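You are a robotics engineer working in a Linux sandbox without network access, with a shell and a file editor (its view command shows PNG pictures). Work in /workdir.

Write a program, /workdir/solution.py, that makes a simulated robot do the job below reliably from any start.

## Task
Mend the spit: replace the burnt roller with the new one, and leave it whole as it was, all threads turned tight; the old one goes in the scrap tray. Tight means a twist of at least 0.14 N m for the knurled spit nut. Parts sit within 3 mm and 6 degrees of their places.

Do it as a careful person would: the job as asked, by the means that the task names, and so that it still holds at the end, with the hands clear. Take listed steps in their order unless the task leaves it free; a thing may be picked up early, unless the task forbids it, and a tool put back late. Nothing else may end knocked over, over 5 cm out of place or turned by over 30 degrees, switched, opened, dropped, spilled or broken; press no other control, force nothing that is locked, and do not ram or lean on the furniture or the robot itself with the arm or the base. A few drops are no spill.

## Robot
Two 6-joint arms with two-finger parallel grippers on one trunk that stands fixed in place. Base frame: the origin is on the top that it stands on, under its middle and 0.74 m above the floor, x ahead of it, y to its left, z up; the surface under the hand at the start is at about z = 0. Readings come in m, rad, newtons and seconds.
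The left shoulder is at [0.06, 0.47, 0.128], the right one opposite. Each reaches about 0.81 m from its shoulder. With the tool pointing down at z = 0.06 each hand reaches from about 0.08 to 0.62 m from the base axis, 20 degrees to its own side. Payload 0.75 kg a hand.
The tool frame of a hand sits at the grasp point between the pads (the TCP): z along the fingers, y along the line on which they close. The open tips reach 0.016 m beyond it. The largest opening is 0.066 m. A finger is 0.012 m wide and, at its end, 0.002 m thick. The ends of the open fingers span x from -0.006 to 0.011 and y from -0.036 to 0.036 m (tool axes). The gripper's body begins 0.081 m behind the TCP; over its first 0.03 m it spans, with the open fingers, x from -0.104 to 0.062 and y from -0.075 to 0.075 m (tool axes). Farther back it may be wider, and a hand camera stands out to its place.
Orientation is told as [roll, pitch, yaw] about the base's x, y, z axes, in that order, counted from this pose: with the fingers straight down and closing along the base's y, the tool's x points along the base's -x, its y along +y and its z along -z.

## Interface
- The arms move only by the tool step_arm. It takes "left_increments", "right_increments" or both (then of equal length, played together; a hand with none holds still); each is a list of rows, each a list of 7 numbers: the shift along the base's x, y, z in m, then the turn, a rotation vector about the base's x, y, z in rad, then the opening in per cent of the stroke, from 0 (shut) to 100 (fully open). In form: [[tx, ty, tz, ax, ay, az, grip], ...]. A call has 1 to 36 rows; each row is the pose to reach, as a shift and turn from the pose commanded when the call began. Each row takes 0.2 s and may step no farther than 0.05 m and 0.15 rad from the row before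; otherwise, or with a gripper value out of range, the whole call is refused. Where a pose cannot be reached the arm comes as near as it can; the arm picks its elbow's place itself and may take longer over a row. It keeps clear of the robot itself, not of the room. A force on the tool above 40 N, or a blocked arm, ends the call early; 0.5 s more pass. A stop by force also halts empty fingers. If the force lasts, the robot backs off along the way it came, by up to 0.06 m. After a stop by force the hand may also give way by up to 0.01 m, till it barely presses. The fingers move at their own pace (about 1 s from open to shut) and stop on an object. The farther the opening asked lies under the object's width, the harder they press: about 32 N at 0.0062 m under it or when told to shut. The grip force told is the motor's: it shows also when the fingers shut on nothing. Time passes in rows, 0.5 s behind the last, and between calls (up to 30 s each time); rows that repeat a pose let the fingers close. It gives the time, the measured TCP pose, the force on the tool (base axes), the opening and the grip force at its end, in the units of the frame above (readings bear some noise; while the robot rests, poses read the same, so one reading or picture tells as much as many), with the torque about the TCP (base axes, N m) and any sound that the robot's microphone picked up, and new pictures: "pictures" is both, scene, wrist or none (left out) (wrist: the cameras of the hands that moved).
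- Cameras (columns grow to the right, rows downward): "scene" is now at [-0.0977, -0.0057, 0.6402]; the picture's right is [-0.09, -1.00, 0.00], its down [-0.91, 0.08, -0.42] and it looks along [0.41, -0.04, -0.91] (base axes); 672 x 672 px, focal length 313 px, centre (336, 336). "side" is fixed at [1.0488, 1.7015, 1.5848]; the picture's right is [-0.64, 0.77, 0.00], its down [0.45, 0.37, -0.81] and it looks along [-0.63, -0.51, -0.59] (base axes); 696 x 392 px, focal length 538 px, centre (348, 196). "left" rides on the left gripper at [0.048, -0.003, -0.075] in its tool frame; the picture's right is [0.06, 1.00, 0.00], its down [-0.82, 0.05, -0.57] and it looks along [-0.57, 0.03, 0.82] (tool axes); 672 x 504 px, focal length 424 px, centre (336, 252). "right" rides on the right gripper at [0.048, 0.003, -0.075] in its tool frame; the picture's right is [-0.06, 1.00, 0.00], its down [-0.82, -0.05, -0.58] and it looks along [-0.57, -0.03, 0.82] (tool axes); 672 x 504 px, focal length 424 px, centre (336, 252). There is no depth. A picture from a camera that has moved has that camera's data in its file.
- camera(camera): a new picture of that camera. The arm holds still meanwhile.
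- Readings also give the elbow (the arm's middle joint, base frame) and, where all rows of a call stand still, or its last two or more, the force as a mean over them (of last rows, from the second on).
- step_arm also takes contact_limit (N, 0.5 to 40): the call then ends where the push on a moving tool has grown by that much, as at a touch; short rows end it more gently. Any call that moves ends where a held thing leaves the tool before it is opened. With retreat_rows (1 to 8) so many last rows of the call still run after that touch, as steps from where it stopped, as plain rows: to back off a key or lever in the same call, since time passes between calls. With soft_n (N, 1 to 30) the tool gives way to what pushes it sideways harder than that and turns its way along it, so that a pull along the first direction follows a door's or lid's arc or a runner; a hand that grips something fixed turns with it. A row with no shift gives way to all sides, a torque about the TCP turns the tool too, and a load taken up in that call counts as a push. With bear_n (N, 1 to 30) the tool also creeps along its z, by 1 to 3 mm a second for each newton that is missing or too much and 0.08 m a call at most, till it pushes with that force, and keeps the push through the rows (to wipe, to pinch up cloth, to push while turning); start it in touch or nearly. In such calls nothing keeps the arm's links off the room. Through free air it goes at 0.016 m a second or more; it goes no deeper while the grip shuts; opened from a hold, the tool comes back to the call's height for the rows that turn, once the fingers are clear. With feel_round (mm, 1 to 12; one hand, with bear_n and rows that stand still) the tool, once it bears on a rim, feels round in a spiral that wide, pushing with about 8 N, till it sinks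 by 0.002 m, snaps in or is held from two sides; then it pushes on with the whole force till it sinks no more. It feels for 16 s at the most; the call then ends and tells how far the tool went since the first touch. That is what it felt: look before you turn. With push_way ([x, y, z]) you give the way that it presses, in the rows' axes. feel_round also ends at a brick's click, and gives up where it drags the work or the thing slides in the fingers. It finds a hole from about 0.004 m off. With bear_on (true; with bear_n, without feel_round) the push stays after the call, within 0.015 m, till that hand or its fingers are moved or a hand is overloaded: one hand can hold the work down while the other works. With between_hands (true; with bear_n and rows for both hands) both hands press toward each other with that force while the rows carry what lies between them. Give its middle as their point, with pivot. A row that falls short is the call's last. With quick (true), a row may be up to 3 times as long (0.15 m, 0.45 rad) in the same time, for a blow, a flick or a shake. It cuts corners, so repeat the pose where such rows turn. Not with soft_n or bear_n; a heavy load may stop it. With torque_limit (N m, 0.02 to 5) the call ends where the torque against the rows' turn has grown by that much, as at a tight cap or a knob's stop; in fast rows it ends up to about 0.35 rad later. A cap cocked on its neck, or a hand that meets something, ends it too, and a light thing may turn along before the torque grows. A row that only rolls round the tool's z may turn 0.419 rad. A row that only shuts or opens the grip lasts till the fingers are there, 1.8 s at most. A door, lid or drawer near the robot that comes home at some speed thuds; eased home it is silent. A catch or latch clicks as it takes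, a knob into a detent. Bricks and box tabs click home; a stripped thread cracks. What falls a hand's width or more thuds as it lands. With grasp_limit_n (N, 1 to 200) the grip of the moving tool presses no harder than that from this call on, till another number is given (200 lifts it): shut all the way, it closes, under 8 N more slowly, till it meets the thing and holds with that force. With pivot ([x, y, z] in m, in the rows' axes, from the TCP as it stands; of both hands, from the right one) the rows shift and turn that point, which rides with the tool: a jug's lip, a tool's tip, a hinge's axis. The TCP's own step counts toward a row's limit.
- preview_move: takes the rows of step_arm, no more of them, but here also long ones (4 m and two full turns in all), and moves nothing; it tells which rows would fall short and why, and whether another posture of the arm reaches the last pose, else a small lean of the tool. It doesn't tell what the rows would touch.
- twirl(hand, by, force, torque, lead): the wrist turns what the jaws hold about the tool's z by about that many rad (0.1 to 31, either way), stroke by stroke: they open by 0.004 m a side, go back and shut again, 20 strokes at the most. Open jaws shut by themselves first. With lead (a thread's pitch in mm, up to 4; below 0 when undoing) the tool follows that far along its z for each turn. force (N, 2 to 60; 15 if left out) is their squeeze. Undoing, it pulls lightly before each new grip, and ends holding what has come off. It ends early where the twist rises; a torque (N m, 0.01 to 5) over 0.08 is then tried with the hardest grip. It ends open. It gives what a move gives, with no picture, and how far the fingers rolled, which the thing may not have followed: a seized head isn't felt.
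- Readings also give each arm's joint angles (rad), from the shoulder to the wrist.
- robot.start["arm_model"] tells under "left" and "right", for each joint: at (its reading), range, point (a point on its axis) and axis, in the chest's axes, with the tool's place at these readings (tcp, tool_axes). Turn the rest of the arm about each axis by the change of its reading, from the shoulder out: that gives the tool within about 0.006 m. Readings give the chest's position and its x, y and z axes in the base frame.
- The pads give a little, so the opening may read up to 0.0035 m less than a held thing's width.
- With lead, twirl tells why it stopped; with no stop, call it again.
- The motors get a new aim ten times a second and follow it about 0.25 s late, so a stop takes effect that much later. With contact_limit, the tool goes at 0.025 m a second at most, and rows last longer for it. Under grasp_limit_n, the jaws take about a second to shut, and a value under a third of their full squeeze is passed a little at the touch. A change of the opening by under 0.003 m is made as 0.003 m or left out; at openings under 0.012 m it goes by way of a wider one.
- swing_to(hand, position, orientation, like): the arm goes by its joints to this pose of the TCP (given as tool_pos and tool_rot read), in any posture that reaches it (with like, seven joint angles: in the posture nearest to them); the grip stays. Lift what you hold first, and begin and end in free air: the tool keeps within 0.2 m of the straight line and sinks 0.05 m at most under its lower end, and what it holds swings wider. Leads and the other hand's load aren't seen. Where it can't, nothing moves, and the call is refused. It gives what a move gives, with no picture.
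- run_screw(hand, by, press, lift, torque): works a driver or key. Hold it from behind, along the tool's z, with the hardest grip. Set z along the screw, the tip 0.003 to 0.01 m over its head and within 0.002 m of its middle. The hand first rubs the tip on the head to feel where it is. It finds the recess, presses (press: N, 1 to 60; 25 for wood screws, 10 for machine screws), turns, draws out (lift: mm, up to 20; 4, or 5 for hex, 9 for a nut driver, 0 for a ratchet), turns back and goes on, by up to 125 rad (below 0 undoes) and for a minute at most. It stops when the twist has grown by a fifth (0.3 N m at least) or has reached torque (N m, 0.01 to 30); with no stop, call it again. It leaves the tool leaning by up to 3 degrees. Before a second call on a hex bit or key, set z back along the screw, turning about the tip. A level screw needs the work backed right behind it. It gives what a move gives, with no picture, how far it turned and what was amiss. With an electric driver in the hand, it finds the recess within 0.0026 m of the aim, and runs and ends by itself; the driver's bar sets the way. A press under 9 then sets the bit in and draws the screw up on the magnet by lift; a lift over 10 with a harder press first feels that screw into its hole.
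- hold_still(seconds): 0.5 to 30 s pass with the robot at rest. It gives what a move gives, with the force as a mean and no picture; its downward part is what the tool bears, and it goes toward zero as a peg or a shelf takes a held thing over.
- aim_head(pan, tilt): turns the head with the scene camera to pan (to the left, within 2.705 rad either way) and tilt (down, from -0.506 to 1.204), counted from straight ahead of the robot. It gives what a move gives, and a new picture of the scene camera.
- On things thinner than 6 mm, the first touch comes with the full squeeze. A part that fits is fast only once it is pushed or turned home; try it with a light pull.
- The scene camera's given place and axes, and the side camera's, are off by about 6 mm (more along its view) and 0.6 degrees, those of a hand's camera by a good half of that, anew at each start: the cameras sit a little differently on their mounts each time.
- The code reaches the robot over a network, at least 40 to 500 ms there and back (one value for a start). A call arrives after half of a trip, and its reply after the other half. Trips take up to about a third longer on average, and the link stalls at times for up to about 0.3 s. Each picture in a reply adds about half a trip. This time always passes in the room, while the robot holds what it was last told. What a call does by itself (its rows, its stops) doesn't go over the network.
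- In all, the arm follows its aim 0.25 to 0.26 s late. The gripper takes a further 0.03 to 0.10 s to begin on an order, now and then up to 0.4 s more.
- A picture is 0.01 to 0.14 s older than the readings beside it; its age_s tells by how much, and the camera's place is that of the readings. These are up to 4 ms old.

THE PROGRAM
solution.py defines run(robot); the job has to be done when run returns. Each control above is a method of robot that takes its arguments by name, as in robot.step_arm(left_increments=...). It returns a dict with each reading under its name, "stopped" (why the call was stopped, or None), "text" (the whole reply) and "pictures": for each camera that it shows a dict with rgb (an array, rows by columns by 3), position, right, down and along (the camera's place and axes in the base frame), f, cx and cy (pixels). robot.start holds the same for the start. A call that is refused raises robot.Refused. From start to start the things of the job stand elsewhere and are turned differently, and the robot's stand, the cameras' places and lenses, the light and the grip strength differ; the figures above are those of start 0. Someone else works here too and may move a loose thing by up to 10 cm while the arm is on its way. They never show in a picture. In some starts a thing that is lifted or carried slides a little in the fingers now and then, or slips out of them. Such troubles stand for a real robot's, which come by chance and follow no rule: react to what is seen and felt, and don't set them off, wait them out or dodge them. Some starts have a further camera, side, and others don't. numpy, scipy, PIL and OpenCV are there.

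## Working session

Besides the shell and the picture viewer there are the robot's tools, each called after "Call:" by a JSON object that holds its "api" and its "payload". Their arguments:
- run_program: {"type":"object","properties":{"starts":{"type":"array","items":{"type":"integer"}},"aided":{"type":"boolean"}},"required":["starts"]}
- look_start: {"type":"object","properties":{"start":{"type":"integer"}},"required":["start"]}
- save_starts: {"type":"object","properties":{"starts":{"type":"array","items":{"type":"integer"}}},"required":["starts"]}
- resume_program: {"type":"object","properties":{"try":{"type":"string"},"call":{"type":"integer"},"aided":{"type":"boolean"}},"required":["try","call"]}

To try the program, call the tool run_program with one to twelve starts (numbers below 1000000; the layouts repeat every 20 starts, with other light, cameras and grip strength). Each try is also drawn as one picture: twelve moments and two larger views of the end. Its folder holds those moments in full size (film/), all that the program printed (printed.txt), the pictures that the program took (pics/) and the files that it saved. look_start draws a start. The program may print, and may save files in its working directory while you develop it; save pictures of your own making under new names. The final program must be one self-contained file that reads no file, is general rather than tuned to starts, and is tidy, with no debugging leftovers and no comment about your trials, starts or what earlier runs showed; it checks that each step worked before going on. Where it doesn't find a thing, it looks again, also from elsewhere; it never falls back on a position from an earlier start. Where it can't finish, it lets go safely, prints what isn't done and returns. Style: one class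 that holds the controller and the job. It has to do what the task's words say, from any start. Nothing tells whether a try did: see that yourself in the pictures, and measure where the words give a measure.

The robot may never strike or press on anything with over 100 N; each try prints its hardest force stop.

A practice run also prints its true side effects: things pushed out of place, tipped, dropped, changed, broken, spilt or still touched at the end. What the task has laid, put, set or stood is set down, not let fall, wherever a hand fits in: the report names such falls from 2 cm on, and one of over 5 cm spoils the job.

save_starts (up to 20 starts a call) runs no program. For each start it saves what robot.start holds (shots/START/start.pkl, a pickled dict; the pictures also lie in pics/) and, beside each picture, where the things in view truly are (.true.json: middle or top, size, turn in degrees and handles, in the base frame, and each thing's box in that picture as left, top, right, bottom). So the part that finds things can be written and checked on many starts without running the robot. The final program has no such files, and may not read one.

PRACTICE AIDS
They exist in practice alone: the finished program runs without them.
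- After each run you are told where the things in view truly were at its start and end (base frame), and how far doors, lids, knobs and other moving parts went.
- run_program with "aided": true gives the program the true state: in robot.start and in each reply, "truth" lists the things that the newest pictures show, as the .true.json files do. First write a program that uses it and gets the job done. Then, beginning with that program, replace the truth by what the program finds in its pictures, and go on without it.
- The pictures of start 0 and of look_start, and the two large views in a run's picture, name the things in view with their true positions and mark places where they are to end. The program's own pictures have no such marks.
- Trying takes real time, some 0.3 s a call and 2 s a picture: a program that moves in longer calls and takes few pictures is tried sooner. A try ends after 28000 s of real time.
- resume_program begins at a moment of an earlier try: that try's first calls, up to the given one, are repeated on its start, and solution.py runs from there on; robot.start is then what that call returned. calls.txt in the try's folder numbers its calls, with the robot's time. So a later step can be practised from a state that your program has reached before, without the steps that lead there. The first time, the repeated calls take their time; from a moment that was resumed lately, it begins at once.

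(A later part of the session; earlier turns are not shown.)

```bash
cd /workdir && sed -n 1,300p src/d_job.py
```

```text
    # ------------------------------------------------------------ looking

    def view(self, arm, reply):
        """The reply's picture; a part in the hand is measured in it and then masked."""
        view = make_view(arm, reply["pictures"][arm.name])
        if arm.held:
            fit = fit_held(arm, view)
            print("   held", arm.held.name, round(fit.score, 2), fit.origin * 1e3, (fit.origin - arm.held.origin) * 1e3, np.degrees(turn_of(fit.axes @ arm.held.axes.T)))  # dev
            if fit.score > 0.45:
                arm.held.origin, arm.held.axes = fit.origin, fit.axes
            view.free = past_hand(arm, arm.held)
        return view

    def look_from(self, arm, q):
        self.go_home(self.other(arm))
        return self.travel(arm, q, look=True)

    def look_at(self, pose, marks):
        return self.look_from(pose.arm, vantage(pose.arm, pose.off, marks, self.obstacles(pose.arm)))

    def look_round(self, arm, centre, height):
        return [self.look_from(arm, q) for q in overviews(arm, flat(centre), height)]

    def scan(self, ahead):
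        """Look across the table from both sides."""
        return [self.look_from(arm, inverse(arm, np.array([ahead, aside * arm.side, height]), attitude(-1.75 * arm.side, lean)))
                for arm in self.arms[::-1] for aside, height, lean in ((0.36, 0.35, -0.3), (0.28, 0.36, 0), (0.2, 0.39, 0.38))]

    def searches(self, centre, height=0.03):
        """Sets of views, first round the place where a thing was last seen and then across the whole table."""
        if centre is not None:
            for arm in sorted(self.arms, key=lambda arm: norm(arm.shoulder - centre)):
                yield self.look_round(arm, centre, height)
        for ahead in (0.27, 0.38):
            yield self.scan(ahead)

    def survey(self):
        """Find the spit, calibrate both arms on it, and map the table with the tray and the new roller."""
        views = []
        for more in self.searches(None):
            views += more
            for arm in self.arms:
                arm.wood = wood_tint([view for view in views if view.arm is arm])
            stand = find_spit(more, self.stack)
            if stand:
                break
        else:
            raise RuntimeError("the spit isn't to be seen")
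        for arm in self.arms:
            views += self.look_round(arm, stand[0], PIN_TIP)
        self.spindle = calibrate(self.arms, views, self.stack, *stand)
        self.bare, self.fixtures = map_table(views, self.spindle[0])
        self.tray = find_tray(views)
        self.loose["new roller"] = find_part(views, PARTS["new roller"], self.known_things(), self.off_robot())

    def off_robot(self):
        return np.all([norm(GRID) > 0.07] + [norm(GRID - flat(arm.shoulder)) > 0.14 for arm in self.arms], 0)

    def known_things(self):
        parts = [(PARTS[name].shape, thing.origin, thing.axes) for name, thing in self.loose.items() if thing]
        return parts + [(spit_shape(self.stack), *self.spindle)]

    def obstacles(self, arm, *but):
        """Balls that fill what an arm has to keep off, but for the named things."""
        things = {"fixtures": self.fixtures}
        if self.other(arm).way_out is not None:
            place, axes = self.pose(self.other(arm))
            hand = np.array([(-0.05, 0, -0.13), (0, 0.03, -0.12), (0, -0.03, -0.12), (0, 0, -0.2)])
            things["hand"] = balls_at(hand @ axes.T + place, 0.06)
        if self.spindle:
            heights = np.arange(0.03, 0.23, 0.015)
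            radii = np.interp(heights, [0.03, 0.1, 0.19, 0.22], [0.025, 0.031, 0.018, 0.009])
            things["spit"] = balls_at(self.spindle[0] + heights[:, None] * UP, radii)
            things["stand"] = balls_at(self.spindle[0] + ring(0.07, 0, 16), 0.015)
        if self.tray:
            things["tray"] = self.tray.balls
        for name, thing in self.loose.items():
            if thing:
                things[name] = balls_at([middle_of(PARTS[name], thing)], PARTS[name].radius + 0.003)
        return np.concatenate([balls for name, balls in things.items() if name not in but])

    def on_spindle(self, height):
        origin, axes = self.spindle
        return origin + height * axes[:, 2]

    def nut_lift(self, stack):
        return self.PITCH * np.clip(self.undone, 0, self.THREAD) * (stack[-1] == "nut")

    def top_seat(self):
        """Where the foot of the topmost part on the spindle is."""
        return self.on_spindle(PARTS[self.stack[-1]].seat + self.nut_lift(self.stack))

    def see_spindle(self, view, stacks=()):
        """Take the spindle's pose from a view; tells which parts show on it, the expected ones or one of the stacks."""
        origin, axes = self.spindle
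        stacks = [self.stack, *stacks]
        fits = [fit_spindle(view, stack, flat(origin), axes, self.nut_lift(stack)) for stack in stacks]
        for fit, stack in zip(fits, stacks):
            fit.evidence += 5 * (stack is self.stack)
            if stack[-1] == "cap":  # a loose cap sits askew, so its colour counts as well
                fit.evidence += 60 * shows(view, "dark", ring(0.007, 0.212, 16)[None] @ fit.axes.T + fit.origin) - 25
        fit, stack = max(zip(fits, stacks), key=lambda pair: pair[0].evidence)
        print("   spindle", round(fit.score, 2), round(fit.seen, 2), [round(f.evidence) for f in fits], (fit.origin + PIN_TIP * fit.axes[:, 2]) * 1e3, np.degrees(fit.axes[:2, 2]))  # dev
        if fit.score > 0.5 and fit.seen > 0.3:
            self.spindle = fit.origin, fit.axes
            return stack

    def likely_stacks(self):
        """What else may be on the spindle: its top part may have come off, or a missing one dropped back on."""
        level = len(self.stack)
        missing = [name for name in dict.fromkeys(AS_FOUND[level:level + 1] + MENDED[level:level + 1]) if self.is_lost(name)]
        return [self.stack + [name] for name in missing if name != "new roller" or self.scrapped()] + [self.stack[:-1]] * (level > 1)

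    def is_lost(self, name):
        return name in self.loose and not self.loose[name]

    def scrapped(self):
        thing = self.loose.get("burnt roller")
        return bool(thing and self.tray and norm(middle_of(PARTS["burnt roller"], thing) - self.tray.floor) < 0.06)

    def sight_spit(self, pose):
        """Look at the spit from close by, and check that it carries the parts that it should."""
        rims = spit_shape(self.stack).rims[-4:] + [(0.005, 0.2), (0.004, 0.213), (0.003, PIN_TIP)]
        stack = self.see_spindle(self.look_at(pose, rim_marks(rims, *self.spindle)), self.likely_stacks())
        if not stack:
            self.spit_in_doubt = True
            raise RuntimeError("the spit doesn't show as expected")
        if len(stack) > len(self.stack):
            del self.loose[stack[-1]]
            self.stack = stack
        elif len(stack) < len(self.stack):
            name = self.stack.pop()
            self.loose[name], self.last_seen[name] = None, flat(self.spindle[0])
            raise RuntimeError(f"the {name} isn't on the spit")

    def sight_part(self, pose, name):
        """Look at a loose part from close by, and take its pose from that view."""
        part, thing = PARTS[name], self.loose[name]
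        view = self.look_at(pose, rim_marks(part.shape.rims, thing.origin, thing.axes))
        fit = fit_part(view, part, thing, 40)
        if thing.doubt > 0.5:
            other = fit_any_way_up(view, part, flat(middle_of(part, fit)), 24)
            print("   any way up", fit.evidence, other.evidence, other.axes[:, 2])  # dev
            fit = other if other.evidence > fit.evidence + 3 else fit
        print("   part", name, round(fit.score, 2), round(fit.seen, 2), fit.origin * 1e3, (fit.origin - thing.origin) * 1e3, fit.axes[:, 2])  # dev
        if merit(fit) < 0.55:
            self.loose[name], self.last_seen[name] = None, thing.origin
            raise RuntimeError(f"the {name} isn't where it was")
        self.loose[name] = Record(origin=fit.origin, axes=fit.axes, doubt=thing.doubt)
        return view

    def locate_spit(self):
        for views in self.searches(self.spindle[0], PIN_TIP):
            stand = find_spit(views, self.stack)
            if stand:
                self.spindle, self.spit_in_doubt = stand, False
                return
        raise RuntimeError("the spit isn't to be seen")

    def locate_tray(self):
        for views in self.searches(self.last_seen.get("tray")):
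            self.tray = find_tray(views)
            if self.tray:
                return
        raise RuntimeError("the scrap tray isn't to be seen")

    def locate(self, name):
        """Find a part again: on the spindle, if it was lost there, or on the table, where it gets a closer look."""
        part, centre, views, region = PARTS[name], self.last_seen.get(name), [], self.off_robot()
        if centre is not None:
            above = norm(flat(centre - self.spindle[0])) < 0.05 and self.choose_grip(name, "spit")
            if above:
                self.sight_spit(above)
            places = [centre, self.spindle[0]] + ([self.tray.floor] if self.tray else [])
            region &= (self.bare > 0) | np.any([norm(GRID - flat(place)) < 0.1 for place in places], 0)
        for more in self.searches(centre) if self.is_lost(name) else ():
            views += more
            self.loose[name] = find_part(views, part, self.known_things(), region)
            if self.loose[name]:
                above = self.choose_grip(name, standing(flat(middle_of(part, self.loose[name]))), leans=ANY_LEANS)
                if above:
                    self.sight_part(above, name)
                break
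        if self.is_lost(name):
            raise RuntimeError(f"the {name} isn't to be seen")

    # ------------------------------------------------------------ choosing grips and places

    def pose_at(self, arm, hold, where, margin=0.0):
        """The best way to have a part on the spit, in the tray, or at a pose on the table."""
        seat = PARTS[hold.name].seat
        if where == "spit":
            origin, axes, rise = self.on_spindle(seat), np.eye(3), PIN_TIP + 0.022 - seat
        elif where == "tray":
            origin, axes, rise = self.tray.floor, np.eye(3), 0.1
        else:
            origin, axes, rise = where.origin, where.axes, 0.07
        return best_pose(arm, hold, origin, axes, lambda tool: rise * UP, self.obstacles(arm, where, hold.name), margin)

    def choose_grip(self, name, start, goal=None, leans=LEANS, arms=None):
        """The grip with the least lean that takes a part at start and, if there is a goal, suits there too."""
        for lean in leans:
            options = []
            for arm in arms or self.arms:
                grip = self.pose_at(arm, hold_on(name, lean), start, 0.02)
                if grip and (not goal or self.pose_at(arm, grip.hold, goal, 0.03)):
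                    grip.cost += norm(forward(arm, grip.at)[0] - arm.shoulder) + 3 * abs(lean)
                    grip.lean = lean  # dev
                    options.append(grip)
            if options:
                return min(options, key=lambda option: option.cost)

    def free_spots(self, arm, radius):
        """Bare places on the table within an arm's reach: first the handy ones that the other arm has no use for."""
        gap = np.minimum(self.bare, 0.07)
        things = [(thing.origin, 0.03) for thing in self.loose.values() if thing] + [(self.spindle[0], 0.085)]
        for origin, size in things + ([(self.tray.floor, 0.08)] if self.tray else []):
            gap = np.minimum(gap, norm(GRID - flat(origin)) - size)
        out, shared = GRID - flat(arm.shoulder), norm(GRID - flat(self.other(arm).shoulder)) < 0.58
        strain = np.maximum(norm(out) - 0.47, 0) + np.maximum(0.33 * norm(out) - out[..., 0], 0)
        worth = 2 + 3 * gap - norm(GRID - flat(self.spindle[0])) - 3 * strain - 0.1 * shared
        return peaks(worth * (gap > radius + 0.018) * (np.abs(norm(out) - 0.4) < 0.16) * (out[..., 0] > 0.03), 0.025, 0, 150)

    def resting_places(self, arm):
        """Ways to put the held part down: upright if its hold allows, and first where it can be taken onward."""
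        name = arm.held.name
        spots, goal = self.free_spots(arm, PARTS[name].radius), "spit" if name != "burnt roller" else self.tray and "tray"
        upright = [standing(spot) for spot in spots] * bool(arm.held.axes[2, 2] < -0.45)
        sideways = [lying(PARTS[name], spot, yaw) for spot in spots[:30] for yaw in np.arange(8) * np.pi / 4]
        for rests, onward in ((upright, (goal, LEANS)), (upright, None), (sideways, (None, TURNING_LEANS)), (sideways, None)):
            for rest in rests:
                pose = self.pose_at(arm, arm.held, rest, 0.02)
                if pose and (not onward or self.choose_grip(name, rest, *onward)):
                    yield pose, rest

    # ------------------------------------------------------------ handling parts

    def close_in(self, pose, origin, axes):
        """Put the open fingers round a part, coming from above."""
        arm, hold = pose.arm, pose.hold
        tool = swing(pose.tool @ hold.axes[:, 2], axes[:, 2]) @ pose.tool
        goal = origin + tool @ (PAD - hold.origin)
        goal[2] = max(goal[2], tip_drop(tool) + 0.0012)
        way = axes[:, 2] if hold.name in self.stack else unit(UP - tool[2, 1] * tool[:, 1])
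        above = goal + way * (forward(arm, pose.off)[0] - forward(arm, pose.at)[0])[2]
        self.bring(arm, PAD, above, tool, 0.02)
        arm.way_out = above - tool @ PAD
        if self.bring(arm, PAD, goal + 0.002 * UP, tool)[2] > 0.009:
            raise RuntimeError(f"the fingers don't get down to the {hold.name}")
        self.settle(arm, PAD, goal, tool, 0.0015, 0.0015 if hold.name == "disc" else 0.0022)

    def grasp(self, arm, name, force):
        self.set_grip(arm, 0, force)
        print("   grasp", name, arm.width)  # dev
        if not -2 * PARTS[name].taper - 0.0035 < arm.width - 2 * PARTS[name].radius < 0.0026:
            raise RuntimeError(f"the fingers haven't got the {name}")

    def now_holding(self, arm, name, origin, axes):
        place, tool = self.pose(arm)
        axis = axes[:, 2] @ tool
        arm.held = Record(name=name, width=arm.width, origin=(origin - place) @ tool * [1, 0, 1],
                          axes=attitude(0, np.arctan2(-axis[0], -axis[2])).T)
        self.loose.pop(name, None)
        if name in self.stack:
            self.stack.remove(name)

    def leave_on_spit(self, arm):
        self.stack.append(arm.held.name)
        arm.held = None

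    def lay_hold(self, grip):
        """Grip a part on the spit or on the table; the nut is unscrewed first."""
        arm, name = grip.arm, grip.hold.name
        print("   grip", name, arm.name, np.degrees(grip.lean).round(), grip.at.round(2))  # dev
        if name in self.stack:
            self.sight_spit(grip)
            origin, axes = self.top_seat(), self.spindle[1]
        else:
            self.sight_part(grip, name)
            origin, axes = self.loose[name].origin, self.loose[name].axes
            if axes[:, 2] @ grip.tool @ grip.hold.axes[:, 2] < 0.85:
                raise RuntimeError(f"the {name} lies another way up")
        self.close_in(grip, origin, axes)
        if self.stack[-1] == name == "nut":
            self.unscrew(grip)
        else:
            self.grasp(arm, name, 200 if name == "cap" else 25)
            self.now_holding(arm, name, origin, axes)

    def aligned(self, pose, axis):
        """The pose's tool axes, put right for how the part now sits in the fingers."""
        return swing(pose.tool @ pose.arm.held.axes[:, 2], axis) @ pose.tool

    def avoid(self, spot, name):
        self.bare[norm(GRID - flat(spot)) < 0.04] = 0
        raise RuntimeError(f"something is in the way of the {name}")

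    def set_down(self, pose, rest):
        """Lower the held part till it bears on a level place, let it go and look at it."""
```

```bash
cd /workdir && sed -n 300,570p src/d_job.py; cat mk.sh dev/tail.py dev/plans1.py dev/tail_drop.py
```

```text
        """Lower the held part till it bears on a level place, let it go and look at it."""
        arm, held = pose.arm, pose.arm.held
        tool = self.aligned(pose, rest.axes[:, 2])
        self.bring(arm, held.origin, rest.origin + 0.045 * UP, tool, 0.02)
        arm.way_out = rest.origin + 0.06 * UP - tool @ held.origin
        self.bring(arm, held.origin, rest.origin + 0.008 * UP, tool)
        miss = self.bring(arm, held.origin, rest.origin - 0.003 * UP, tool, 0.006, free=False)
        print("   set down", miss * 1e3)  # dev
        if miss[2] > 0.01:
            self.avoid(rest.origin, held.name)
        arm.held, self.loose[held.name] = None, Record(origin=rest.origin + flat(miss), axes=rest.axes, doubt=rest.doubt)
        self.withdraw(arm)
        return self.sight_part(pose, held.name)

    def park(self, arm):
        """Put the held part down on a bare place on the table."""
        pose, rest = next(self.resting_places(arm), (None, None))
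        if not pose:
            raise RuntimeError(f"there is no free place for the {arm.held.name}")
        print("   park", rest.origin, rest.axes[:, 2], pose.at.round(2))  # dev
        marks = flat(rest.origin) + np.array([ring(radius, 0, 16) for radius in (0.01, 0.022, 0.035)])
        if shows(self.look_at(pose, marks), "shaded wood", marks) < 0.7:
            self.avoid(rest.origin, arm.held.name)
        self.set_down(pose, rest)

    def scrap(self, arm):
        """Stand the burnt roller in the tray, which has to show under it before and round it after."""
        pose, floor = self.pose_at(arm, arm.held, "tray"), self.tray.floor
        if not pose:
            raise RuntimeError("the scrap tray is out of reach")
        marks = floor + np.array([ring(radius, 0.015, 16) for radius in (0.02, 0.035, 0.048)])
        seen_here_twice = norm(floor - self.last_seen.get("tray", UP)) < 0.01
        if (shows(self.look_at(pose, marks), "red", marks) < (0.5 if seen_here_twice else 0.85)
                or shows(self.set_down(pose, standing(floor)), "red", marks[1:2]) < 0.5):
            self.tray, self.last_seen["tray"] = None, floor
            raise RuntimeError("the scrap tray isn't where it was")

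    def put_on(self, arm):
        """Lower the held part over the spindle; the nut is given its first turn and the cap is pushed home."""
        held, pose = arm.held, self.pose_at(arm, arm.held, "spit")
        if not pose:
            raise RuntimeError("the spit is out of reach")
        self.sight_spit(pose)
        if held.name == "nut":
            self.undone, self.tight = self.THREAD, False
        tool, rest = self.aligned(pose, self.spindle[1][:, 2]), PARTS[held.name].seat + self.nut_lift([held.name])
        self.bring(arm, held.origin, self.on_spindle(PIN_TIP + 0.01), tool)
        arm.way_out = self.on_spindle(PIN_TIP + 0.022) - tool @ held.origin
        self.settle(arm, held.origin, self.on_spindle(PIN_TIP + 0.007), tool, along=0.003)
        for height in [stop for stop in (0.212, 0.197) if stop > rest + 0.004] + [rest - 0.003]:
            miss = self.bring(arm, held.origin, self.on_spindle(height), tool, 0.008, free=False)
            print("   lowered", height, miss * 1e3)  # dev
            if miss[2] > 0.009:
                raise RuntimeError(f"the {held.name} doesn't go over the spindle")
        if held.name == "cap":
            self.push_home(arm)
        self.leave_on_spit(arm)
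        if held.name == "nut":
            self.twist(arm, self.ROLL, 0.2)
        self.withdraw(arm)
        self.sight_spit(pose)

    def stays_behind(self, arm, rise):
        """Lift the held part and see whether the spindle stays in its stand; if not, lower it again."""
        (place, tool), (origin, axes) = self.pose(arm), self.spindle
        view = self.follow(arm, straight(arm, self.joints(arm), place + rise * axes[:, 2], tool, 0.007), free=False, look=True)
        lift = self.pose(arm)[0] - place
        seated, lifted = (fit_spindle(view, self.stack, flat(origin) + shift, axes) for shift in (0, lift))
        print("   lift test", lift * 1e3, seated.score, seated.origin[2], lifted.score, lifted.origin[2], seated.seen)  # dev
        behind = "pop" in self.heard or lift[2] > rise / 2 and max(seated, lifted, key=lambda fit: fit.score).origin[2] < lift[2] / 2
        if not behind:
            self.bring(arm, np.zeros(3), place, tool, 0.007, free=False)
        return behind

    # ------------------------------------------------------------ the cap

    def pull_cap(self):
        """One hand holds the spit down by a roller while the other pulls the cap off."""
        options, name = [], self.stack[1]
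        for holder in self.arms:
            grip = self.choose_grip("cap", "spit", arms=[self.other(holder)])
            clamp = best_pose(holder, hold_on(name, np.pi / 2), self.on_spindle(PARTS[name].seat), np.eye(3),
                              lambda tool: -0.06 * tool[:, 2], self.obstacles(holder, "spit"), 0.03)
            print("   clamp", holder.name, clamp and (clamp.cost, clamp.at.round(2)), grip and grip.cost)  # dev
            options += [(grip, clamp)] * bool(grip and clamp)
        if not options:
            raise RuntimeError("the hands can't both get at the spit")
        grip, clamp = min(options, key=lambda pair: pair[0].cost + pair[1].cost)
        holder = clamp.arm
        self.go_home(holder)
        if not self.see_spindle(self.look_from(holder, clamp.off)):
            self.spit_in_doubt = True
            raise RuntimeError("the spit doesn't show as expected")
        goal = self.on_spindle(PARTS[name].seat) + clamp.tool @ (PAD - clamp.hold.origin)
        holder.way_out = self.pose(holder)[0]
        self.bring(holder, PAD, goal, clamp.tool)
        self.settle(holder, PAD, goal, clamp.tool, 0.002, 0.004)
        self.grasp(holder, name, 200)
        self.bring(holder, PAD, self.place_of(holder, PAD) - 0.02 * UP, self.pose(holder)[1], 0.005, free=False)
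        self.lay_hold(grip)
        self.snapped = False
        if not self.stays_behind(grip.arm, 0.035):
            self.leave_on_spit(grip.arm)
            raise RuntimeError("the cap doesn't come off")

    def push_home(self, arm):
        """Push the held cap down on the spindle till it snaps, or else holds when it is pulled."""
        tool = self.pose(arm)[1]
        for depth in np.arange(0.008, 0.03, 0.004):
            self.snapped = "snap" in self.heard
            if self.snapped:
                return
            miss = self.bring(arm, arm.held.origin, self.on_spindle(PARTS["cap"].seat - depth), tool, 0.004, free=False)
            print("   push", depth, miss * 1e3, self.heard)  # dev
        self.set_grip(arm, 0)
        self.snapped = not self.stays_behind(arm, 0.014)
        if not self.snapped:
            raise RuntimeError("the cap hasn't snapped on")

    def snap_cap(self):
        """Push home a cap that sits loose on the spindle."""
        grip = self.choose_grip("cap", "spit")
        if not grip:
            raise RuntimeError("the cap is out of reach")
        self.lay_hold(grip)
        self.push_home(grip.arm)
        self.leave_on_spit(grip.arm)
        self.withdraw(grip.arm)
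        self.sight_spit(grip)

    # ------------------------------------------------------------ the nut

    def regrip_nut(self, grip, angle, force):
        """Let go of the nut, roll the wrist to an angle and take it again, close to the roll's axis."""
        arm = grip.arm
        self.set_grip(arm, 66)
        self.roll(arm, angle, 0.44, quick=True)
        self.see_spindle(self.view(arm, self.send(arm, [arm.aim], pictures="wrist")))
        tool = grip.tool @ about_z(angle + arm.offset[5] - grip.at[5])
        self.settle(arm, PAD * [0.5, 0, 1], self.top_seat() + 0.012 * UP, tool, 0.0012)
        self.grasp(arm, "nut", force)

    def twist(self, arm, angle, step=0.4, **options):
        """Turn the gripped nut by rolling the wrist to an angle; tells whether its twist stopped the turn."""
        before = arm.q[5]
        reply = self.roll(arm, angle, step, **options)
        change = arm.q[5] - before
        self.undone -= np.sign(change) * max(abs(change) - 0.15, 0)
        print("   twist", round(change, 2), round(self.undone / 2 / np.pi, 2), arm.width, reply[arm.name + "_ft_torque"], bool(reply["stopped"]))  # dev
        return "torque grew" in reply["text"]

    def unscrew(self, grip):
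        """Undo the nut stroke by stroke; the last stroke ends with the pads upright, to lift it off."""
        arm = grip.arm
        level = grip.at[5] - arm.offset[5]
        start = min(level + 1.3, self.ROLL) if self.undone >= self.THREAD else level
        for _ in range(14):
            last = start > level and self.undone + start - level > self.THREAD + 1.2
            self.regrip_nut(grip, start, 200 if self.tight else 25 if last else 16)
            self.twist(arm, level if last else -self.ROLL)
            self.tight, start = False, self.ROLL
            if last:
                self.undone = self.THREAD
                self.now_holding(arm, "nut", self.top_seat(), self.spindle[1])
                if self.stays_behind(arm, 0.014):
                    return
                self.leave_on_spit(arm)
                self.undone -= 5
        raise RuntimeError("the nut doesn't come off")

    def screw_tight(self):
        """Run the nut down, and tighten it with the hardest grip until the twist is well over what is asked."""
        grip = self.choose_grip("nut", "spit")
        if not grip:
            raise RuntimeError("the nut is out of reach")
        arm, level = grip.arm, grip.at[5] - grip.arm.offset[5]
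        print("   grip", "nut", arm.name, np.degrees(grip.lean).round(), grip.at.round(2))  # dev
        self.sight_spit(grip)
        self.close_in(grip, self.top_seat(), self.spindle[1])
        for _ in range(12):
            self.regrip_nut(grip, -self.ROLL, 16)
            if self.twist(arm, self.ROLL, torque_limit=0.12) and self.undone < 0.3 * self.THREAD:
                self.regrip_nut(grip, level - 0.6, 200)
                self.tight = self.twist(arm, level + 0.8, 0.04, torque_limit=0.3)
            if self.tight:
                self.undone = 0.0
                self.withdraw(arm)
                self.sight_spit(grip)
                return
        raise RuntimeError("the nut doesn't get tight")

    # ------------------------------------------------------------ the job

    def transfer(self, name, goal):
        """Carry a part to the spit, to the tray or, with no goal, to the table.

        Where no one grip suits both ends, the part is first put down upright at a better place.
        """
        start = "spit" if name in self.stack else self.loose[name]
        direct = self.choose_grip(name, start, goal)
        grip = direct or self.choose_grip(name, start, leans=ANY_LEANS)
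        if not grip:
            raise RuntimeError(f"the {name} is out of reach")
        self.lay_hold(grip)
        self.withdraw(grip.arm)
        {"spit": self.put_on, "tray": self.scrap, None: self.park}[direct and goal](grip.arm)

    def next_step(self):
        """The step that the present state calls for, with its arguments; None when all is done."""
        lost, top = [name for name in self.loose if self.is_lost(name)], self.stack[-1]
        if self.bare is None:
            return self.survey,
        if self.spit_in_doubt:
            return self.locate_spit,
        if lost:
            return self.locate, lost[0]
        if not self.tray:
            return self.locate_tray,
        if self.stack != MENDED[:len(self.stack)]:
            return (self.pull_cap,) if top == "cap" else (self.transfer, top, "tray" if top == "burnt roller" else None)
        if not self.scrapped():
            return self.transfer, "burnt roller", "tray"
        if top == "nut" and not self.tight:
            return self.screw_tight,
        if self.stack != MENDED:
            return self.transfer, MENDED[len(self.stack)], "spit"
        if not self.snapped:
            return self.snap_cap,

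    def clear_hands(self):
        """Get both hands away from the work, the upper one first, and put down what they carry."""
        arms = sorted(self.arms, key=lambda arm: -arm.q[4])
        for arm in arms:
            self.withdraw(arm)
            if self.other(arm).way_out is not None:
                self.go_home(arm)
        for arm in arms:
            if arm.held:
                self.park(arm)

    def not_done(self):
        lacks = [f"the {name} isn't on the spit" for name in MENDED if name not in self.stack]
        lacks += ["the burnt roller isn't in the scrap tray"] * (not self.scrapped())
        return lacks + ["the nut isn't tight"] * (not self.tight) + ["the cap isn't snapped on"] * (not self.snapped)

    def work(self):
        setbacks = 0
        for count in range(70):
            try:
                self.clear_hands()
                step = self.next_step()
                if not step or setbacks > 14 or count > 60:
                    for arm in self.arms:
                        self.go_home(arm)
                    break
                print("STEP", step[0].__name__, step[1:])  # dev
                step[0](*step[1:])
            except (RuntimeError, self.robot.Refused) as trouble:
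                setbacks += 1
                print("Setback:", trouble)
                if setbacks >= MAX_SETBACKS: return  # dev
        print("Not done: " + "; ".join(self.not_done()) if self.not_done() else "The spit is mended.")


def run(robot):
    SpitMender(robot).work()
#!/bin/sh
cd /workdir && cat src/*.py dev/tail.py > solution.py && python -m py_compile solution.py


# ================= dev =================
import pickle, traceback, time, builtins, os
np.set_printoptions(precision=2, suppress=True, linewidth=220, legacy='1.25')
MAX_SETBACKS=6
CLOCK=[0,0]
def print(*a,**k):
    if os.environ.get('OFFLINE'): return builtins.print(f'[{CLOCK[0]}]',*a,**k)
    with open('dbg.txt','a') as f: builtins.print(f'[{CLOCK[0]} {CLOCK[1]:.0f}]',*a,file=f)
    if a and a[0] in('Setback:',) or str(a[0]).startswith('Not done'): builtins.print(f'[{CLOCK[0]}]',*a)
class Recorder:
    def __init__(s, robot):
        s.robot=robot; s.start=robot.start; s.Refused=robot.Refused; s.n=0; s.keep('start',{},robot.start)
    def keep(s,name,k,r):
        r=dict(r); r['pictures']={c:{**p,'rgb':cv2.imencode('.png',p['rgb'])[1]} for c,p in (r.get('pictures') or {}).items() if c in('left','right')}
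        with open('log.pkl','ab') as f: pickle.dump((name,k,r),f)
    def __getattr__(s,name):
        def call(**k):
            r=getattr(s.robot,name)(**k); s.keep(name,k,r); s.n+=1; CLOCK[:]=s.n,r.get('time_s',0)
            if r.get('stopped') or 'reach' in r['text'] or 'heard' in r['text'] or 'short' in r['text']:
                print('   !!',[l[:200] for l in r['text'].split('\n') if not l.startswith(('time_s','left_','right_','chest','head ','left joints','right joints'))])
            return r
        return call
def run(robot):
    m=SpitMender(Recorder(robot))
    try: m.work()
    except Exception:
        print(traceback.format_exc()); builtins.print(traceback.format_exc()[-300:])
    print('END',m.stack,m.tight,m.scrapped())
PLANS={1:[('cap','low'),('small roller','tilt')],3:[('nut','tilt'),('disc','tilt')],7:[('cap','tilt')],8:[('cap','high'),('nut','flip')],
 13:[('small roller','flip'),('nut','tilt')],15:[('cap','flip'),('small roller','tilt')],6:[('small roller','high'),('nut','carry')],11:[('cap','tilt'),('nut','low')]}

LAYOUTS=np.array([[0.141, -0.096], [0.14, 0.057], [0.187, -0.041], [0.211, 0.019], [0.202, -0.003], [0.195, -0.008], [0.134, 0.11], [0.253, 0.089], [0.308, -0.064], [0.188, -0.017], [0.117, -0.088], [0.193, -0.013], [0.159, -0.063], [0.208, 0.05], [0.143, -0.1], [0.141, 0.115], [0.168, 0.129], [0.157, -0.075], [0.127, -0.126], [0.197, 0.024]])
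MAX_SETBACKS=12
Plain=SpitMender
class SpitMender(Plain):
    """drops: low = 2 cm up on the spindle, high = above the pin, carry = above the parking place, side = laid on its side"""
    plan=None
    def due(s,arm,mode):
        if s.plan is None:
            s.plan=list(PLANS[int(norm(LAYOUTS-s.spindle[0][:2]).argmin())]); print('PLAN',s.plan); builtins.print('PLAN',s.plan)
        if arm.held and (arm.held.name,mode) in s.plan:
            s.plan.remove((arm.held.name,mode)); print('DROP',arm.held.name,mode); return True
    def let_fall(s,arm):
        s.send(arm,[arm.aim]*3,[min(100,arm.width/.00066+18)]*3,quick=True); s.robot.hold_still(seconds=1); s.lose(arm)
    def withdraw(s,arm):
        on=arm.held and arm.way_out is not None and norm(flat(s.pose(arm)[0]-s.spindle[0]))<.03
        if on and s.due(arm,'low'):
            p,A=s.pose(arm); s.bring(arm,np.zeros(3),p+(0.02 if arm.held.name not in('nut','cap') else 0)*UP,A); s.let_fall(arm)
        Plain.withdraw(s,arm)
        if on and s.due(arm,'high'): s.let_fall(arm)
    def set_down(s,pose,rest):
        if s.due(pose.arm,'carry'): s.let_fall(pose.arm)
        return Plain.set_down(s,pose,rest)
    def park(s,arm):
        if s.due(arm,'tilt'):
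            name=arm.held.name
            for h in(.04,.055,.07):
              for spot in s.free_spots(arm,.05)[:30]:
                for yaw in np.arange(8)*np.pi/4:
                    rest=Record(origin=spot+h*UP,axes=about_z(yaw)@about_y(1.25)); pose=s.pose_at(arm,arm.held,rest,0.02)
                    if pose:
                        s.travel(arm,pose.off); arm.way_out=forward(arm,pose.off)[0]; s.bring(arm,np.zeros(3),*forward(arm,pose.at)); print('tilted at',h); s.let_fall(arm)
            print('no tilt place')
        name=arm.held.name; flip=s.due(arm,'flip')
        Plain.park(s,arm)
        if flip:
            t=s.loose[name]; s.loose[name]=Record(origin=t.origin+PARTS[name].height*UP,axes=about_y(np.pi),doubt=.1)
            sp=s.sight_part; s.sight_part=lambda pose,name:(s.look_at(pose,t.origin[None]),setattr(s,'sight_part',sp))
            s.transfer(name,'spit')
    def resting_places(s,arm):
        yield from Plain.resting_places(s,arm)
```

```bash
cd /workdir && ls runs | tail -30; cat dev/rp.py dev/ds.py dev/coll2.py dev/t26.py dev/ed.py dev/crop.py; ls /tmp/c2_* 2>/dev/null | head -40
```

```text
020_start128
020_start129
021_start120
021_start122
021_start125
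021_start126
021_start130
021_start132
021_start134
021_start136
021_start137
021_start138
021_start144
021_start148
022_start161
022_start163
022_start166
022_start167
022_start168
022_start173
022_start175
022_start179
023_start161
023_start163
023_start166
023_start167
023_start168
023_start171
023_start173
023_start175
"""replay a run offline with its own (or current) code"""
import sys,glob,pickle,os,builtins
os.environ['OFFLINE']='1'
sys.path.insert(0,'/workdir/dev')
import numpy as np, cv2
from mos import mosaic
def rpath(s):
    return sorted(glob.glob(f'/workdir/runs/*_start{s}'))[-1] if isinstance(s,int) or s.isdigit() else s
def stream(s,decode=True):
    L=[]
    with open(rpath(s)+'/log.pkl','rb') as f:
        while True:
            try: L.append(pickle.load(f))
            except EOFError: break
    if decode:
        for n,k,r in L:
            for p in r['pictures'].values(): p['rgb']=cv2.imdecode(p['rgb'],1)
    return L
class Stop(BaseException): pass
class Fake:
    class Refused(Exception): pass
    def __init__(s,L,until=None,hook=None): s.L=L; s.n=0; s.start=L[0][2]; s.until=until; s.hook=hook
    def __getattr__(s,name):
        def call(**k):
            if s.n+1>=len(s.L) or (s.until and s.n>=s.until): raise Stop()
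            s.n+=1; n,k0,r=s.L[s.n]; s.G['CLOCK'][0]=s.n
            assert n==name,(s.n,n,name)
            return r
        return call
def load(s,code=None,until=None,quiet=True):
    L=stream(s); G={'__name__':'sol'}
    exec(open(code or rpath(s)+'/solution.py').read(),G)
    if quiet: G['print']=lambda *a,**k:None
    rb=Fake(L,until); rb.G=G; m=G['SpitMender'](rb)
    return m,G,rb
def play(m):
    try: m.work()
    except Stop: pass
def at(s,code=None):
    """model after the survey, and a function giving the view at a call"""
    m,G,rb=load(s); m.survey(); L=rb.L
    def view(n):
        r=L[n][2]; m.take_readings(r); arm=[a for a in m.arms if a.name in r['pictures']][0]
        return G['make_view'](arm,r['pictures'][arm.name])
    return m,view
import sys,glob,pickle,os
os.environ['OFFLINE']='1'
sys.path.insert(0,'/workdir/dev')
from lg import loadlog
from mos import mosaic
import numpy as np, cv2
np.set_printoptions(precision=4, suppress=True, linewidth=200)
def path(s): return glob.glob(f'/workdir/runs/01[89]_start{s}')[0]
def src(*names):
    return ''.join(open(f).read() for f in sorted(glob.glob('/workdir/src/*.py')))
def full(d):
    from types import SimpleNamespace as Record
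    v=Record(**d); v.rgb=cv2.imdecode(v.png,1); v.free=cv2.imdecode(v.freepng,0); c=cv2.GaussianBlur(v.rgb.astype(np.float32),(0,0),.8); v.lab=cv2.cvtColor(c/255,cv2.COLOR_RGB2Lab); v.tints=np.log(c+8)@np.float32([[1/3,1,0],[1/3,-1,1],[1/3,0,-1]]); v.arm=Record(wood=v.wood); return v
def c2(kind,*starts):
    for f in sorted(glob.glob('/tmp/c2_*.pkl')):
        s=f[8:-4]
        if starts and s not in starts: continue
        for o in pickle.load(open(f,'rb')):
            if o['kind']==kind: yield s,o
"""replay runs and keep the views given to see_spindle, sight_part and find_part (as png + pose)"""
from rp import *
def slim(v): return dict({k:x for k,x in vars(v).items() if k not in('arm','lab','tints','rgb','free')},wood=v.arm.wood,png=cv2.imencode('.png',v.rgb)[1],freepng=cv2.imencode('.png',v.free)[1])
for s in sys.argv[1:]:
    m,G,rb=load(s); out=[]; see=m.see_spindle
    def spy(v,stacks=()):
        if sys._getframe(1).f_code.co_name=='sight_spit': out.append(dict(kind='spit',n=rb.n,v=slim(v),stack=list(m.stack),stacks=stacks,spindle=m.spindle,lift=m.nut_lift(['nut']),held=v.arm.held and v.arm.held.name))
        return see(v,stacks)
    m.see_spindle=spy
    fp=G['find_part']
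    def spy2(views,part,known):
        if rb.n>22 and len(views)<=20 and sum(o['kind']=='find' for o in out)<9: out.append(dict(kind='find',n=rb.n,views=[slim(v) for v in views],name=[k for k,p in G['PARTS'].items() if p is part][0],loose=dict(m.loose),stack=list(m.stack),spindle=m.spindle,bare=m.bare,tray=m.tray))
        return fp(views,part,known)
    G['find_part']=spy2
    f2=G['fit_part']
    def spy3(view,part,thing,reach):
        if reach==40: out.append(dict(kind='part',n=rb.n,v=slim(view),name=[k for k,p in G['PARTS'].items() if p is part][0],thing=thing))
        return f2(view,part,thing,reach)
    G['fit_part']=spy3
    try: play(m)
    except Exception as e: print(s,'desync',rb.n,repr(e))
    pickle.dump(out,open(f'/tmp/c2_{s}.pkl','wb')); print(s,len(out),flush=True)
from ds import *
exec(src()); import builtins; print=builtins.print
np.set_printoptions(precision=2)
for s,o in c2('part'):
    if o['name']!=sys.argv[1]: continue
    v=full(o['v']); part=PARTS[o['name']]; fit=fit_part(v,part,o['thing'],40); spot=flat(middle_of(part,fit))
    F=[fit_part(v,part,p,24) for p in resting_poses(part,spot)]
    up=max([f for f in F if f.axes[2,2]>.7],key=lambda f:f.evidence); dn=max([f for f in F if f.axes[2,2]<-.7] or [up],key=lambda f:f.evidence); ly=max([f for f in F if abs(f.axes[2,2])<.7],key=lambda f:f.evidence)
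    print(s,o['n'],*[f'{t} {f.evidence:5.1f} {f.score:.2f} z{middle_of(part,f)[2]*1e3:5.1f} |' for t,f in(('exp',fit),('up',up),('down',dn),('side',ly))],round(colour_share(v,part,fit),2))
def sub(f,a,b,n=1):
    s=open(f).read(); assert s.count(a)>=1,(f,a)
    if n==1: assert s.count(a)==1,(f,a,s.count(a))
    open(f,'w').write(s.replace(a,b))
def between(f,a,b,new):
    s=open(f).read(); i=s.index(a); j=s.index(b,i); open(f,'w').write(s[:i]+new+s[j:])
A,B,W,P,C,D=['/workdir/src/'+x for x in('a_geo.py','b_vis.py','b_wfind.py','b_xplan.py','c_arm.py','d_job.py')]
"""crop.py start:call[:cx,cy,half] ... -> mosaic of wrist pictures"""
from rp import *
ims=[];cache={}
for a in sys.argv[1:]:
    p=a.split(':'); s=p[0]
    if s not in cache: cache[s]=stream(s,False)
    r=cache[s][int(p[1])][2]
    for c,pic in r['pictures'].items():
        im=cv2.imdecode(pic['rgb'],1)
        if len(p)>2:
            x,y,h=map(int,p[2].split(',')); im=cv2.resize(im[max(y-h,0):y+h,max(x-h,0):x+h],(504,504),interpolation=cv2.INTER_CUBIC)
        ims.append((a,im))
mosaic(ims,cols=3,scale=float(os.environ.get('SC',.8)))
/tmp/c2_120.pkl
/tmp/c2_122.pkl
/tmp/c2_125.pkl
/tmp/c2_126.pkl
/tmp/c2_132.pkl
/tmp/c2_134.pkl
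/tmp/c2_137.pkl
/tmp/c2_138.pkl
/tmp/c2_148.pkl
/tmp/c2_161.pkl
/tmp/c2_163.pkl
/tmp/c2_166.pkl
/tmp/c2_167.pkl
/tmp/c2_168.pkl
/tmp/c2_173.pkl
/tmp/c2_175.pkl
/tmp/c2_179.pkl
```

```bash
cd /workdir && grep -v "miss\|anchor" runs/023_start168/dbg.txt | cut -c1-170 | tail -50; echo; grep -v "miss\|anchor" runs/023_start161/dbg.txt | cut -c1-170 | head -50
```

```text
[59 144]    part cap 0.8 1.0 [ 173.99 -141.     -0.03] [-1.06 -0.32 -0.03] [-0. -0.  1.]
[59 144] STEP transfer ('nut', None)
[59 144]    grip nut right 0.0 [ 1.01  0.45  0.97  0.    1.72 -1.08]
[60 148]    spindle 0.81 0.87 [98, 70] [317.   -63.59 225.89] [-0.55  0.33]
[67 155]    spindle 0.77 0.92 [122] [316.48 -63.39 225.31] [-0.43  0.35]
[70 158]    grasp nut 0.0266
[71 160]    twist -1.77 0.26 0.0266 [-0.13, -0.27, -0.09] False
[74 166]    spindle 0.7 0.95 [98] [316.71 -64.17 225.18] [-0.41  0.21]
[77 170]    grasp nut 0.0263
[78 174]    twist -5.77 1.15 0.0263 [0.19, -0.24, -0.02] False
[81 180]    spindle 0.69 0.93 [92] [316.4  -64.15 225.18] [-0.46  0.26]
[82 182]    grasp nut 0.0266
[83 186]    twist -5.79 2.05 0.0263 [-0.02, -0.09, -0.02] False
[86 192]    spindle 0.72 0.92 [103] [316.39 -63.85 225.09] [-0.4   0.35]
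[88 196]    grasp nut 0.0269
[89 199]    twist -5.78 2.95 0.0263 [0.01, -0.01, -0.05] False
[92 206]    spindle 0.75 0.94 [110] [316.49 -64.06 225.18] [-0.4   0.27]
[97 211]    grasp nut 0.0269
[98 215]    twist -5.78 3.84 0.026 [-0.13, -0.03, -0.05] False
[101 221]    spindle 0.76 0.95 [117] [316.85 -63.95 225.06] [-0.35  0.31]
[106 227]    grasp nut 0.0269
[107 230]    twist -5.78 4.74 0.0263 [-0.24, 0.13, -0.03] False
[110 236]    spindle 0.78 0.98 [124] [316.56 -63.68 224.99] [-0.54  0.29]
[114 241]    grasp nut 0.0269
[115 245]    twist -5.78 5.63 0.0263 [0.21, -0.16, -0.02] False
[118 251]    spindle 0.75 0.93 [109] [316.67 -64.01 224.91] [-0.55  0.38]
[120 254]    grasp nut 0.0266
[121 257]    twist -4.01 6.25 0.0266 [-0.18, 0.08, -0.04] False
[122 259]    held nut 0.74 [ 1.43  0.01 22.82] [ 1.65  0.01 -0.51] [-0.06 -0.4   0.  ]
[122 259]    lift test [-0.32 -0.23 16.8 ] 0.8768472906403941 -0.0001713996141232757 0.36363636363636365 0.016722309750797887 0.7518518518518519
[123 260] DROP nut flip
[123 260]    park [ 0.42 -0.17  0.  ] [0. 0. 1.] [0.69 0.52 1.52 0.   1.1  1.47]
[124 264]    held nut 0.68 [ 2.11 -0.01 21.62] [ 0.69 -0.02 -1.2 ] [-0.03  0.06  0.01]
[124 264]    shows shaded wood 1.0 0.75
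[127 268]    set down [-0.56  0.21  4.52]
[130 272]    part nut 0.88 1.0 [ 419.17 -170.04    0.13] [-0.27 -0.25  0.13] [-0.  0.  1.]
[130 272]    grip nut right -142.0 [ 0.84  0.31  2.06 -1.09  0.39  1.53]
[135 285]    grasp nut 0.0272
[136 286] Setback: there is no free place for the nut
[136 286] Setback: there is no free place for the nut
[136 286] Setback: there is no free place for the nut
[136 286] Setback: there is no free place for the nut
[136 286] Setback: there is no free place for the nut
[136 286] Setback: there is no free place for the nut
[136 286] Setback: there is no free place for the nut
[136 286] Setback: there is no free place for the nut
[136 286] Setback: there is no free place for the nut
[136 286] Setback: there is no free place for the nut
[136 286] Setback: there is no free place for the nut
[136 286] END ['large roller', 'burnt roller', 'small roller', 'disc'] False False

[0 0] STEP survey ()
[19 41] calibrate 13 13 [1.0, 0.99] [0.15 0.06 0.96] [-0.6  0.6 -0.6  1.5 -1.4  0.4] [ 1.1  0.5 -1.  -3.6 -0.7  0.8]
[19 41]    tray 0.8898224
[19 41]    cand [0.16 0.28 0.  ] [0.68 0.65 0.65 0.64] [0.98 1.   1.   1.  ] [ 0.01 -0.01  1.  ] 29
[19 41]    cand [-0.1   0.61  0.  ] [0.55 0.41 0.38 0.  ] [0.83 0.77] [-0.92 -0.35 -0.15] 12
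[19 41]    cand [0.12 0.61 0.  ] [ 0.67  0.31  0.01 -0.  ] [0.67 0.64] [-0.92 -0.36 -0.13] 6
[19 41]    cand [-0.03  0.37  0.  ] [0.41 0.36 0.16 0.  ] [0.8] [-0.93 -0.34 -0.16] 11
[19 41]    cand [ 0.22 -0.62  0.  ] [0.38 0.35 0.   0.  ] [0.63] [ 0.99 -0.02 -0.1 ] 6
[19 41] STEP pull_cap ()
[19 41]    clamp left (-0.16791847273767824, array([-0.99,  0.18,  2.47,  0.9 , -1.25, -0.38])) 1.0276343918100102
[19 41]    clamp right (-0.6497718810650607, array([ 1.31,  0.33,  2.19, -0.32, -0.97,  0.18])) 0.03646628270682417
[21 56]    shows dark 0.0 1.0
[21 56]    spindle 0.88 0.72 [109] [145.05  56.95 226.12] [-0.3   0.47]
[23 60]    grasp burnt roller 0.0427
[24 61]    grip cap left 9.0 [-1.31  0.17  1.35 -0.14  1.55  1.05]
[25 65]    shows dark 0.876953125 1.0
[25 65]    spindle 0.8 0.67 [105, 49] [145.31  55.78 226.26] [-0.26  0.06]
[28 69]    grasp cap 0.0165
[29 71]    !! ['heard: pop']
[29 71]    held cap 0.83 [ 4.07  0.01 19.17] [ 0.02  0.01 -0.19] [-0.03 -0.9   0.  ]
[29 71]    lift test [ 0.13  1.28 36.84] 0.7751196172248804 0.0003139905310976243 0.2222222222222222 0.036722417457449016 0.6943521594684385
[29 71] PLAN [('cap', 'low'), ('small roller', 'tilt')]
[29 71] DROP cap low
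[32 76] Setback: the cap has left the fingers
[37 85] STEP locate ('cap',)
[39 95]    shows dark 0.31292724609375 1.0
[39 95]    spindle 0.73 0.7 [65, 57, 51] [145.7   55.89 226.24] [-0.1  -0.19]
[43 104]    cand [0.18 0.12 0.  ] [0.28 0.16 0.13 0.1 ] [0.67 0.78] [0.25 0.25 0.94] 6
[43 104]    cand [-0.04 -0.11  0.  ] [0.33 0.21 0.   0.  ] [0.68] [ 0.92 -0.38 -0.01] 4
[43 104]    cand [ 0.12 -0.29  0.  ] [0.42 0.   0.   0.  ] [] [-0.25 -0.25  0.93] 2
[43 104]    cand [ 0.15 -0.26  0.  ] [0.42 0.   0.   0.  ] [] [0.24 0.24 0.94] 1
[43 104]    cand [-0.08 -0.41  0.  ] [0.17 0.17 0.16 0.  ] [] [-0.24 -0.24  0.94] 2
[43 104] STEP transfer ('nut', None)
[43 104]    grip nut left 9.0 [-1.31  0.16  1.4  -0.14  1.5   1.05]
[44 109]    spindle 0.73 0.7 [66, 48] [145.42  56.04 226.28] [-0.06 -0.25]
[49 115]    spindle 0.74 0.86 [109] [146.    55.82 226.62] [0.05 0.05]
[52 118]    grasp nut 0.0265
[53 121]    twist -3.94 0.6 0.0264 [0.25, -0.38, -0.08] False
[56 127]    spindle 0.75 1.0 [121] [145.11  56.89 225.98] [0.34 0.42]
[58 130]    grasp nut 0.0279
[59 134]    twist -5.79 1.5 0.0269 [-0.07, -0.36, -0.04] False
[62 140]    spindle 0.77 1.0 [125] [145.15  56.66 225.89] [0.26 0.3 ]
[65 144]    grasp nut 0.0277
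[66 148]    twist -5.79 2.4 0.0267 [-0.16, -0.4, -0.01] False
[69 154]    spindle 0.77 1.0 [121] [145.13  56.93 226.06] [0.27 0.37]
[71 156]    grasp nut 0.0279
[72 160]    twist -5.78 3.3 0.0265 [0.03, -0.28, -0.03] False
[75 166]    spindle 0.77 1.0 [120] [145.3   56.7  226.07] [0.31 0.37]
[77 169]    grasp nut 0.0275
[78 173]    twist -5.79 4.19 0.0265 [-0.24, -0.23, 0.0] False
```

```bash
cd /workdir/dev && python crop.py 161:25 161:39 161:44 161:49 161:56 161:62 && echo ok
```

```text
ok
```

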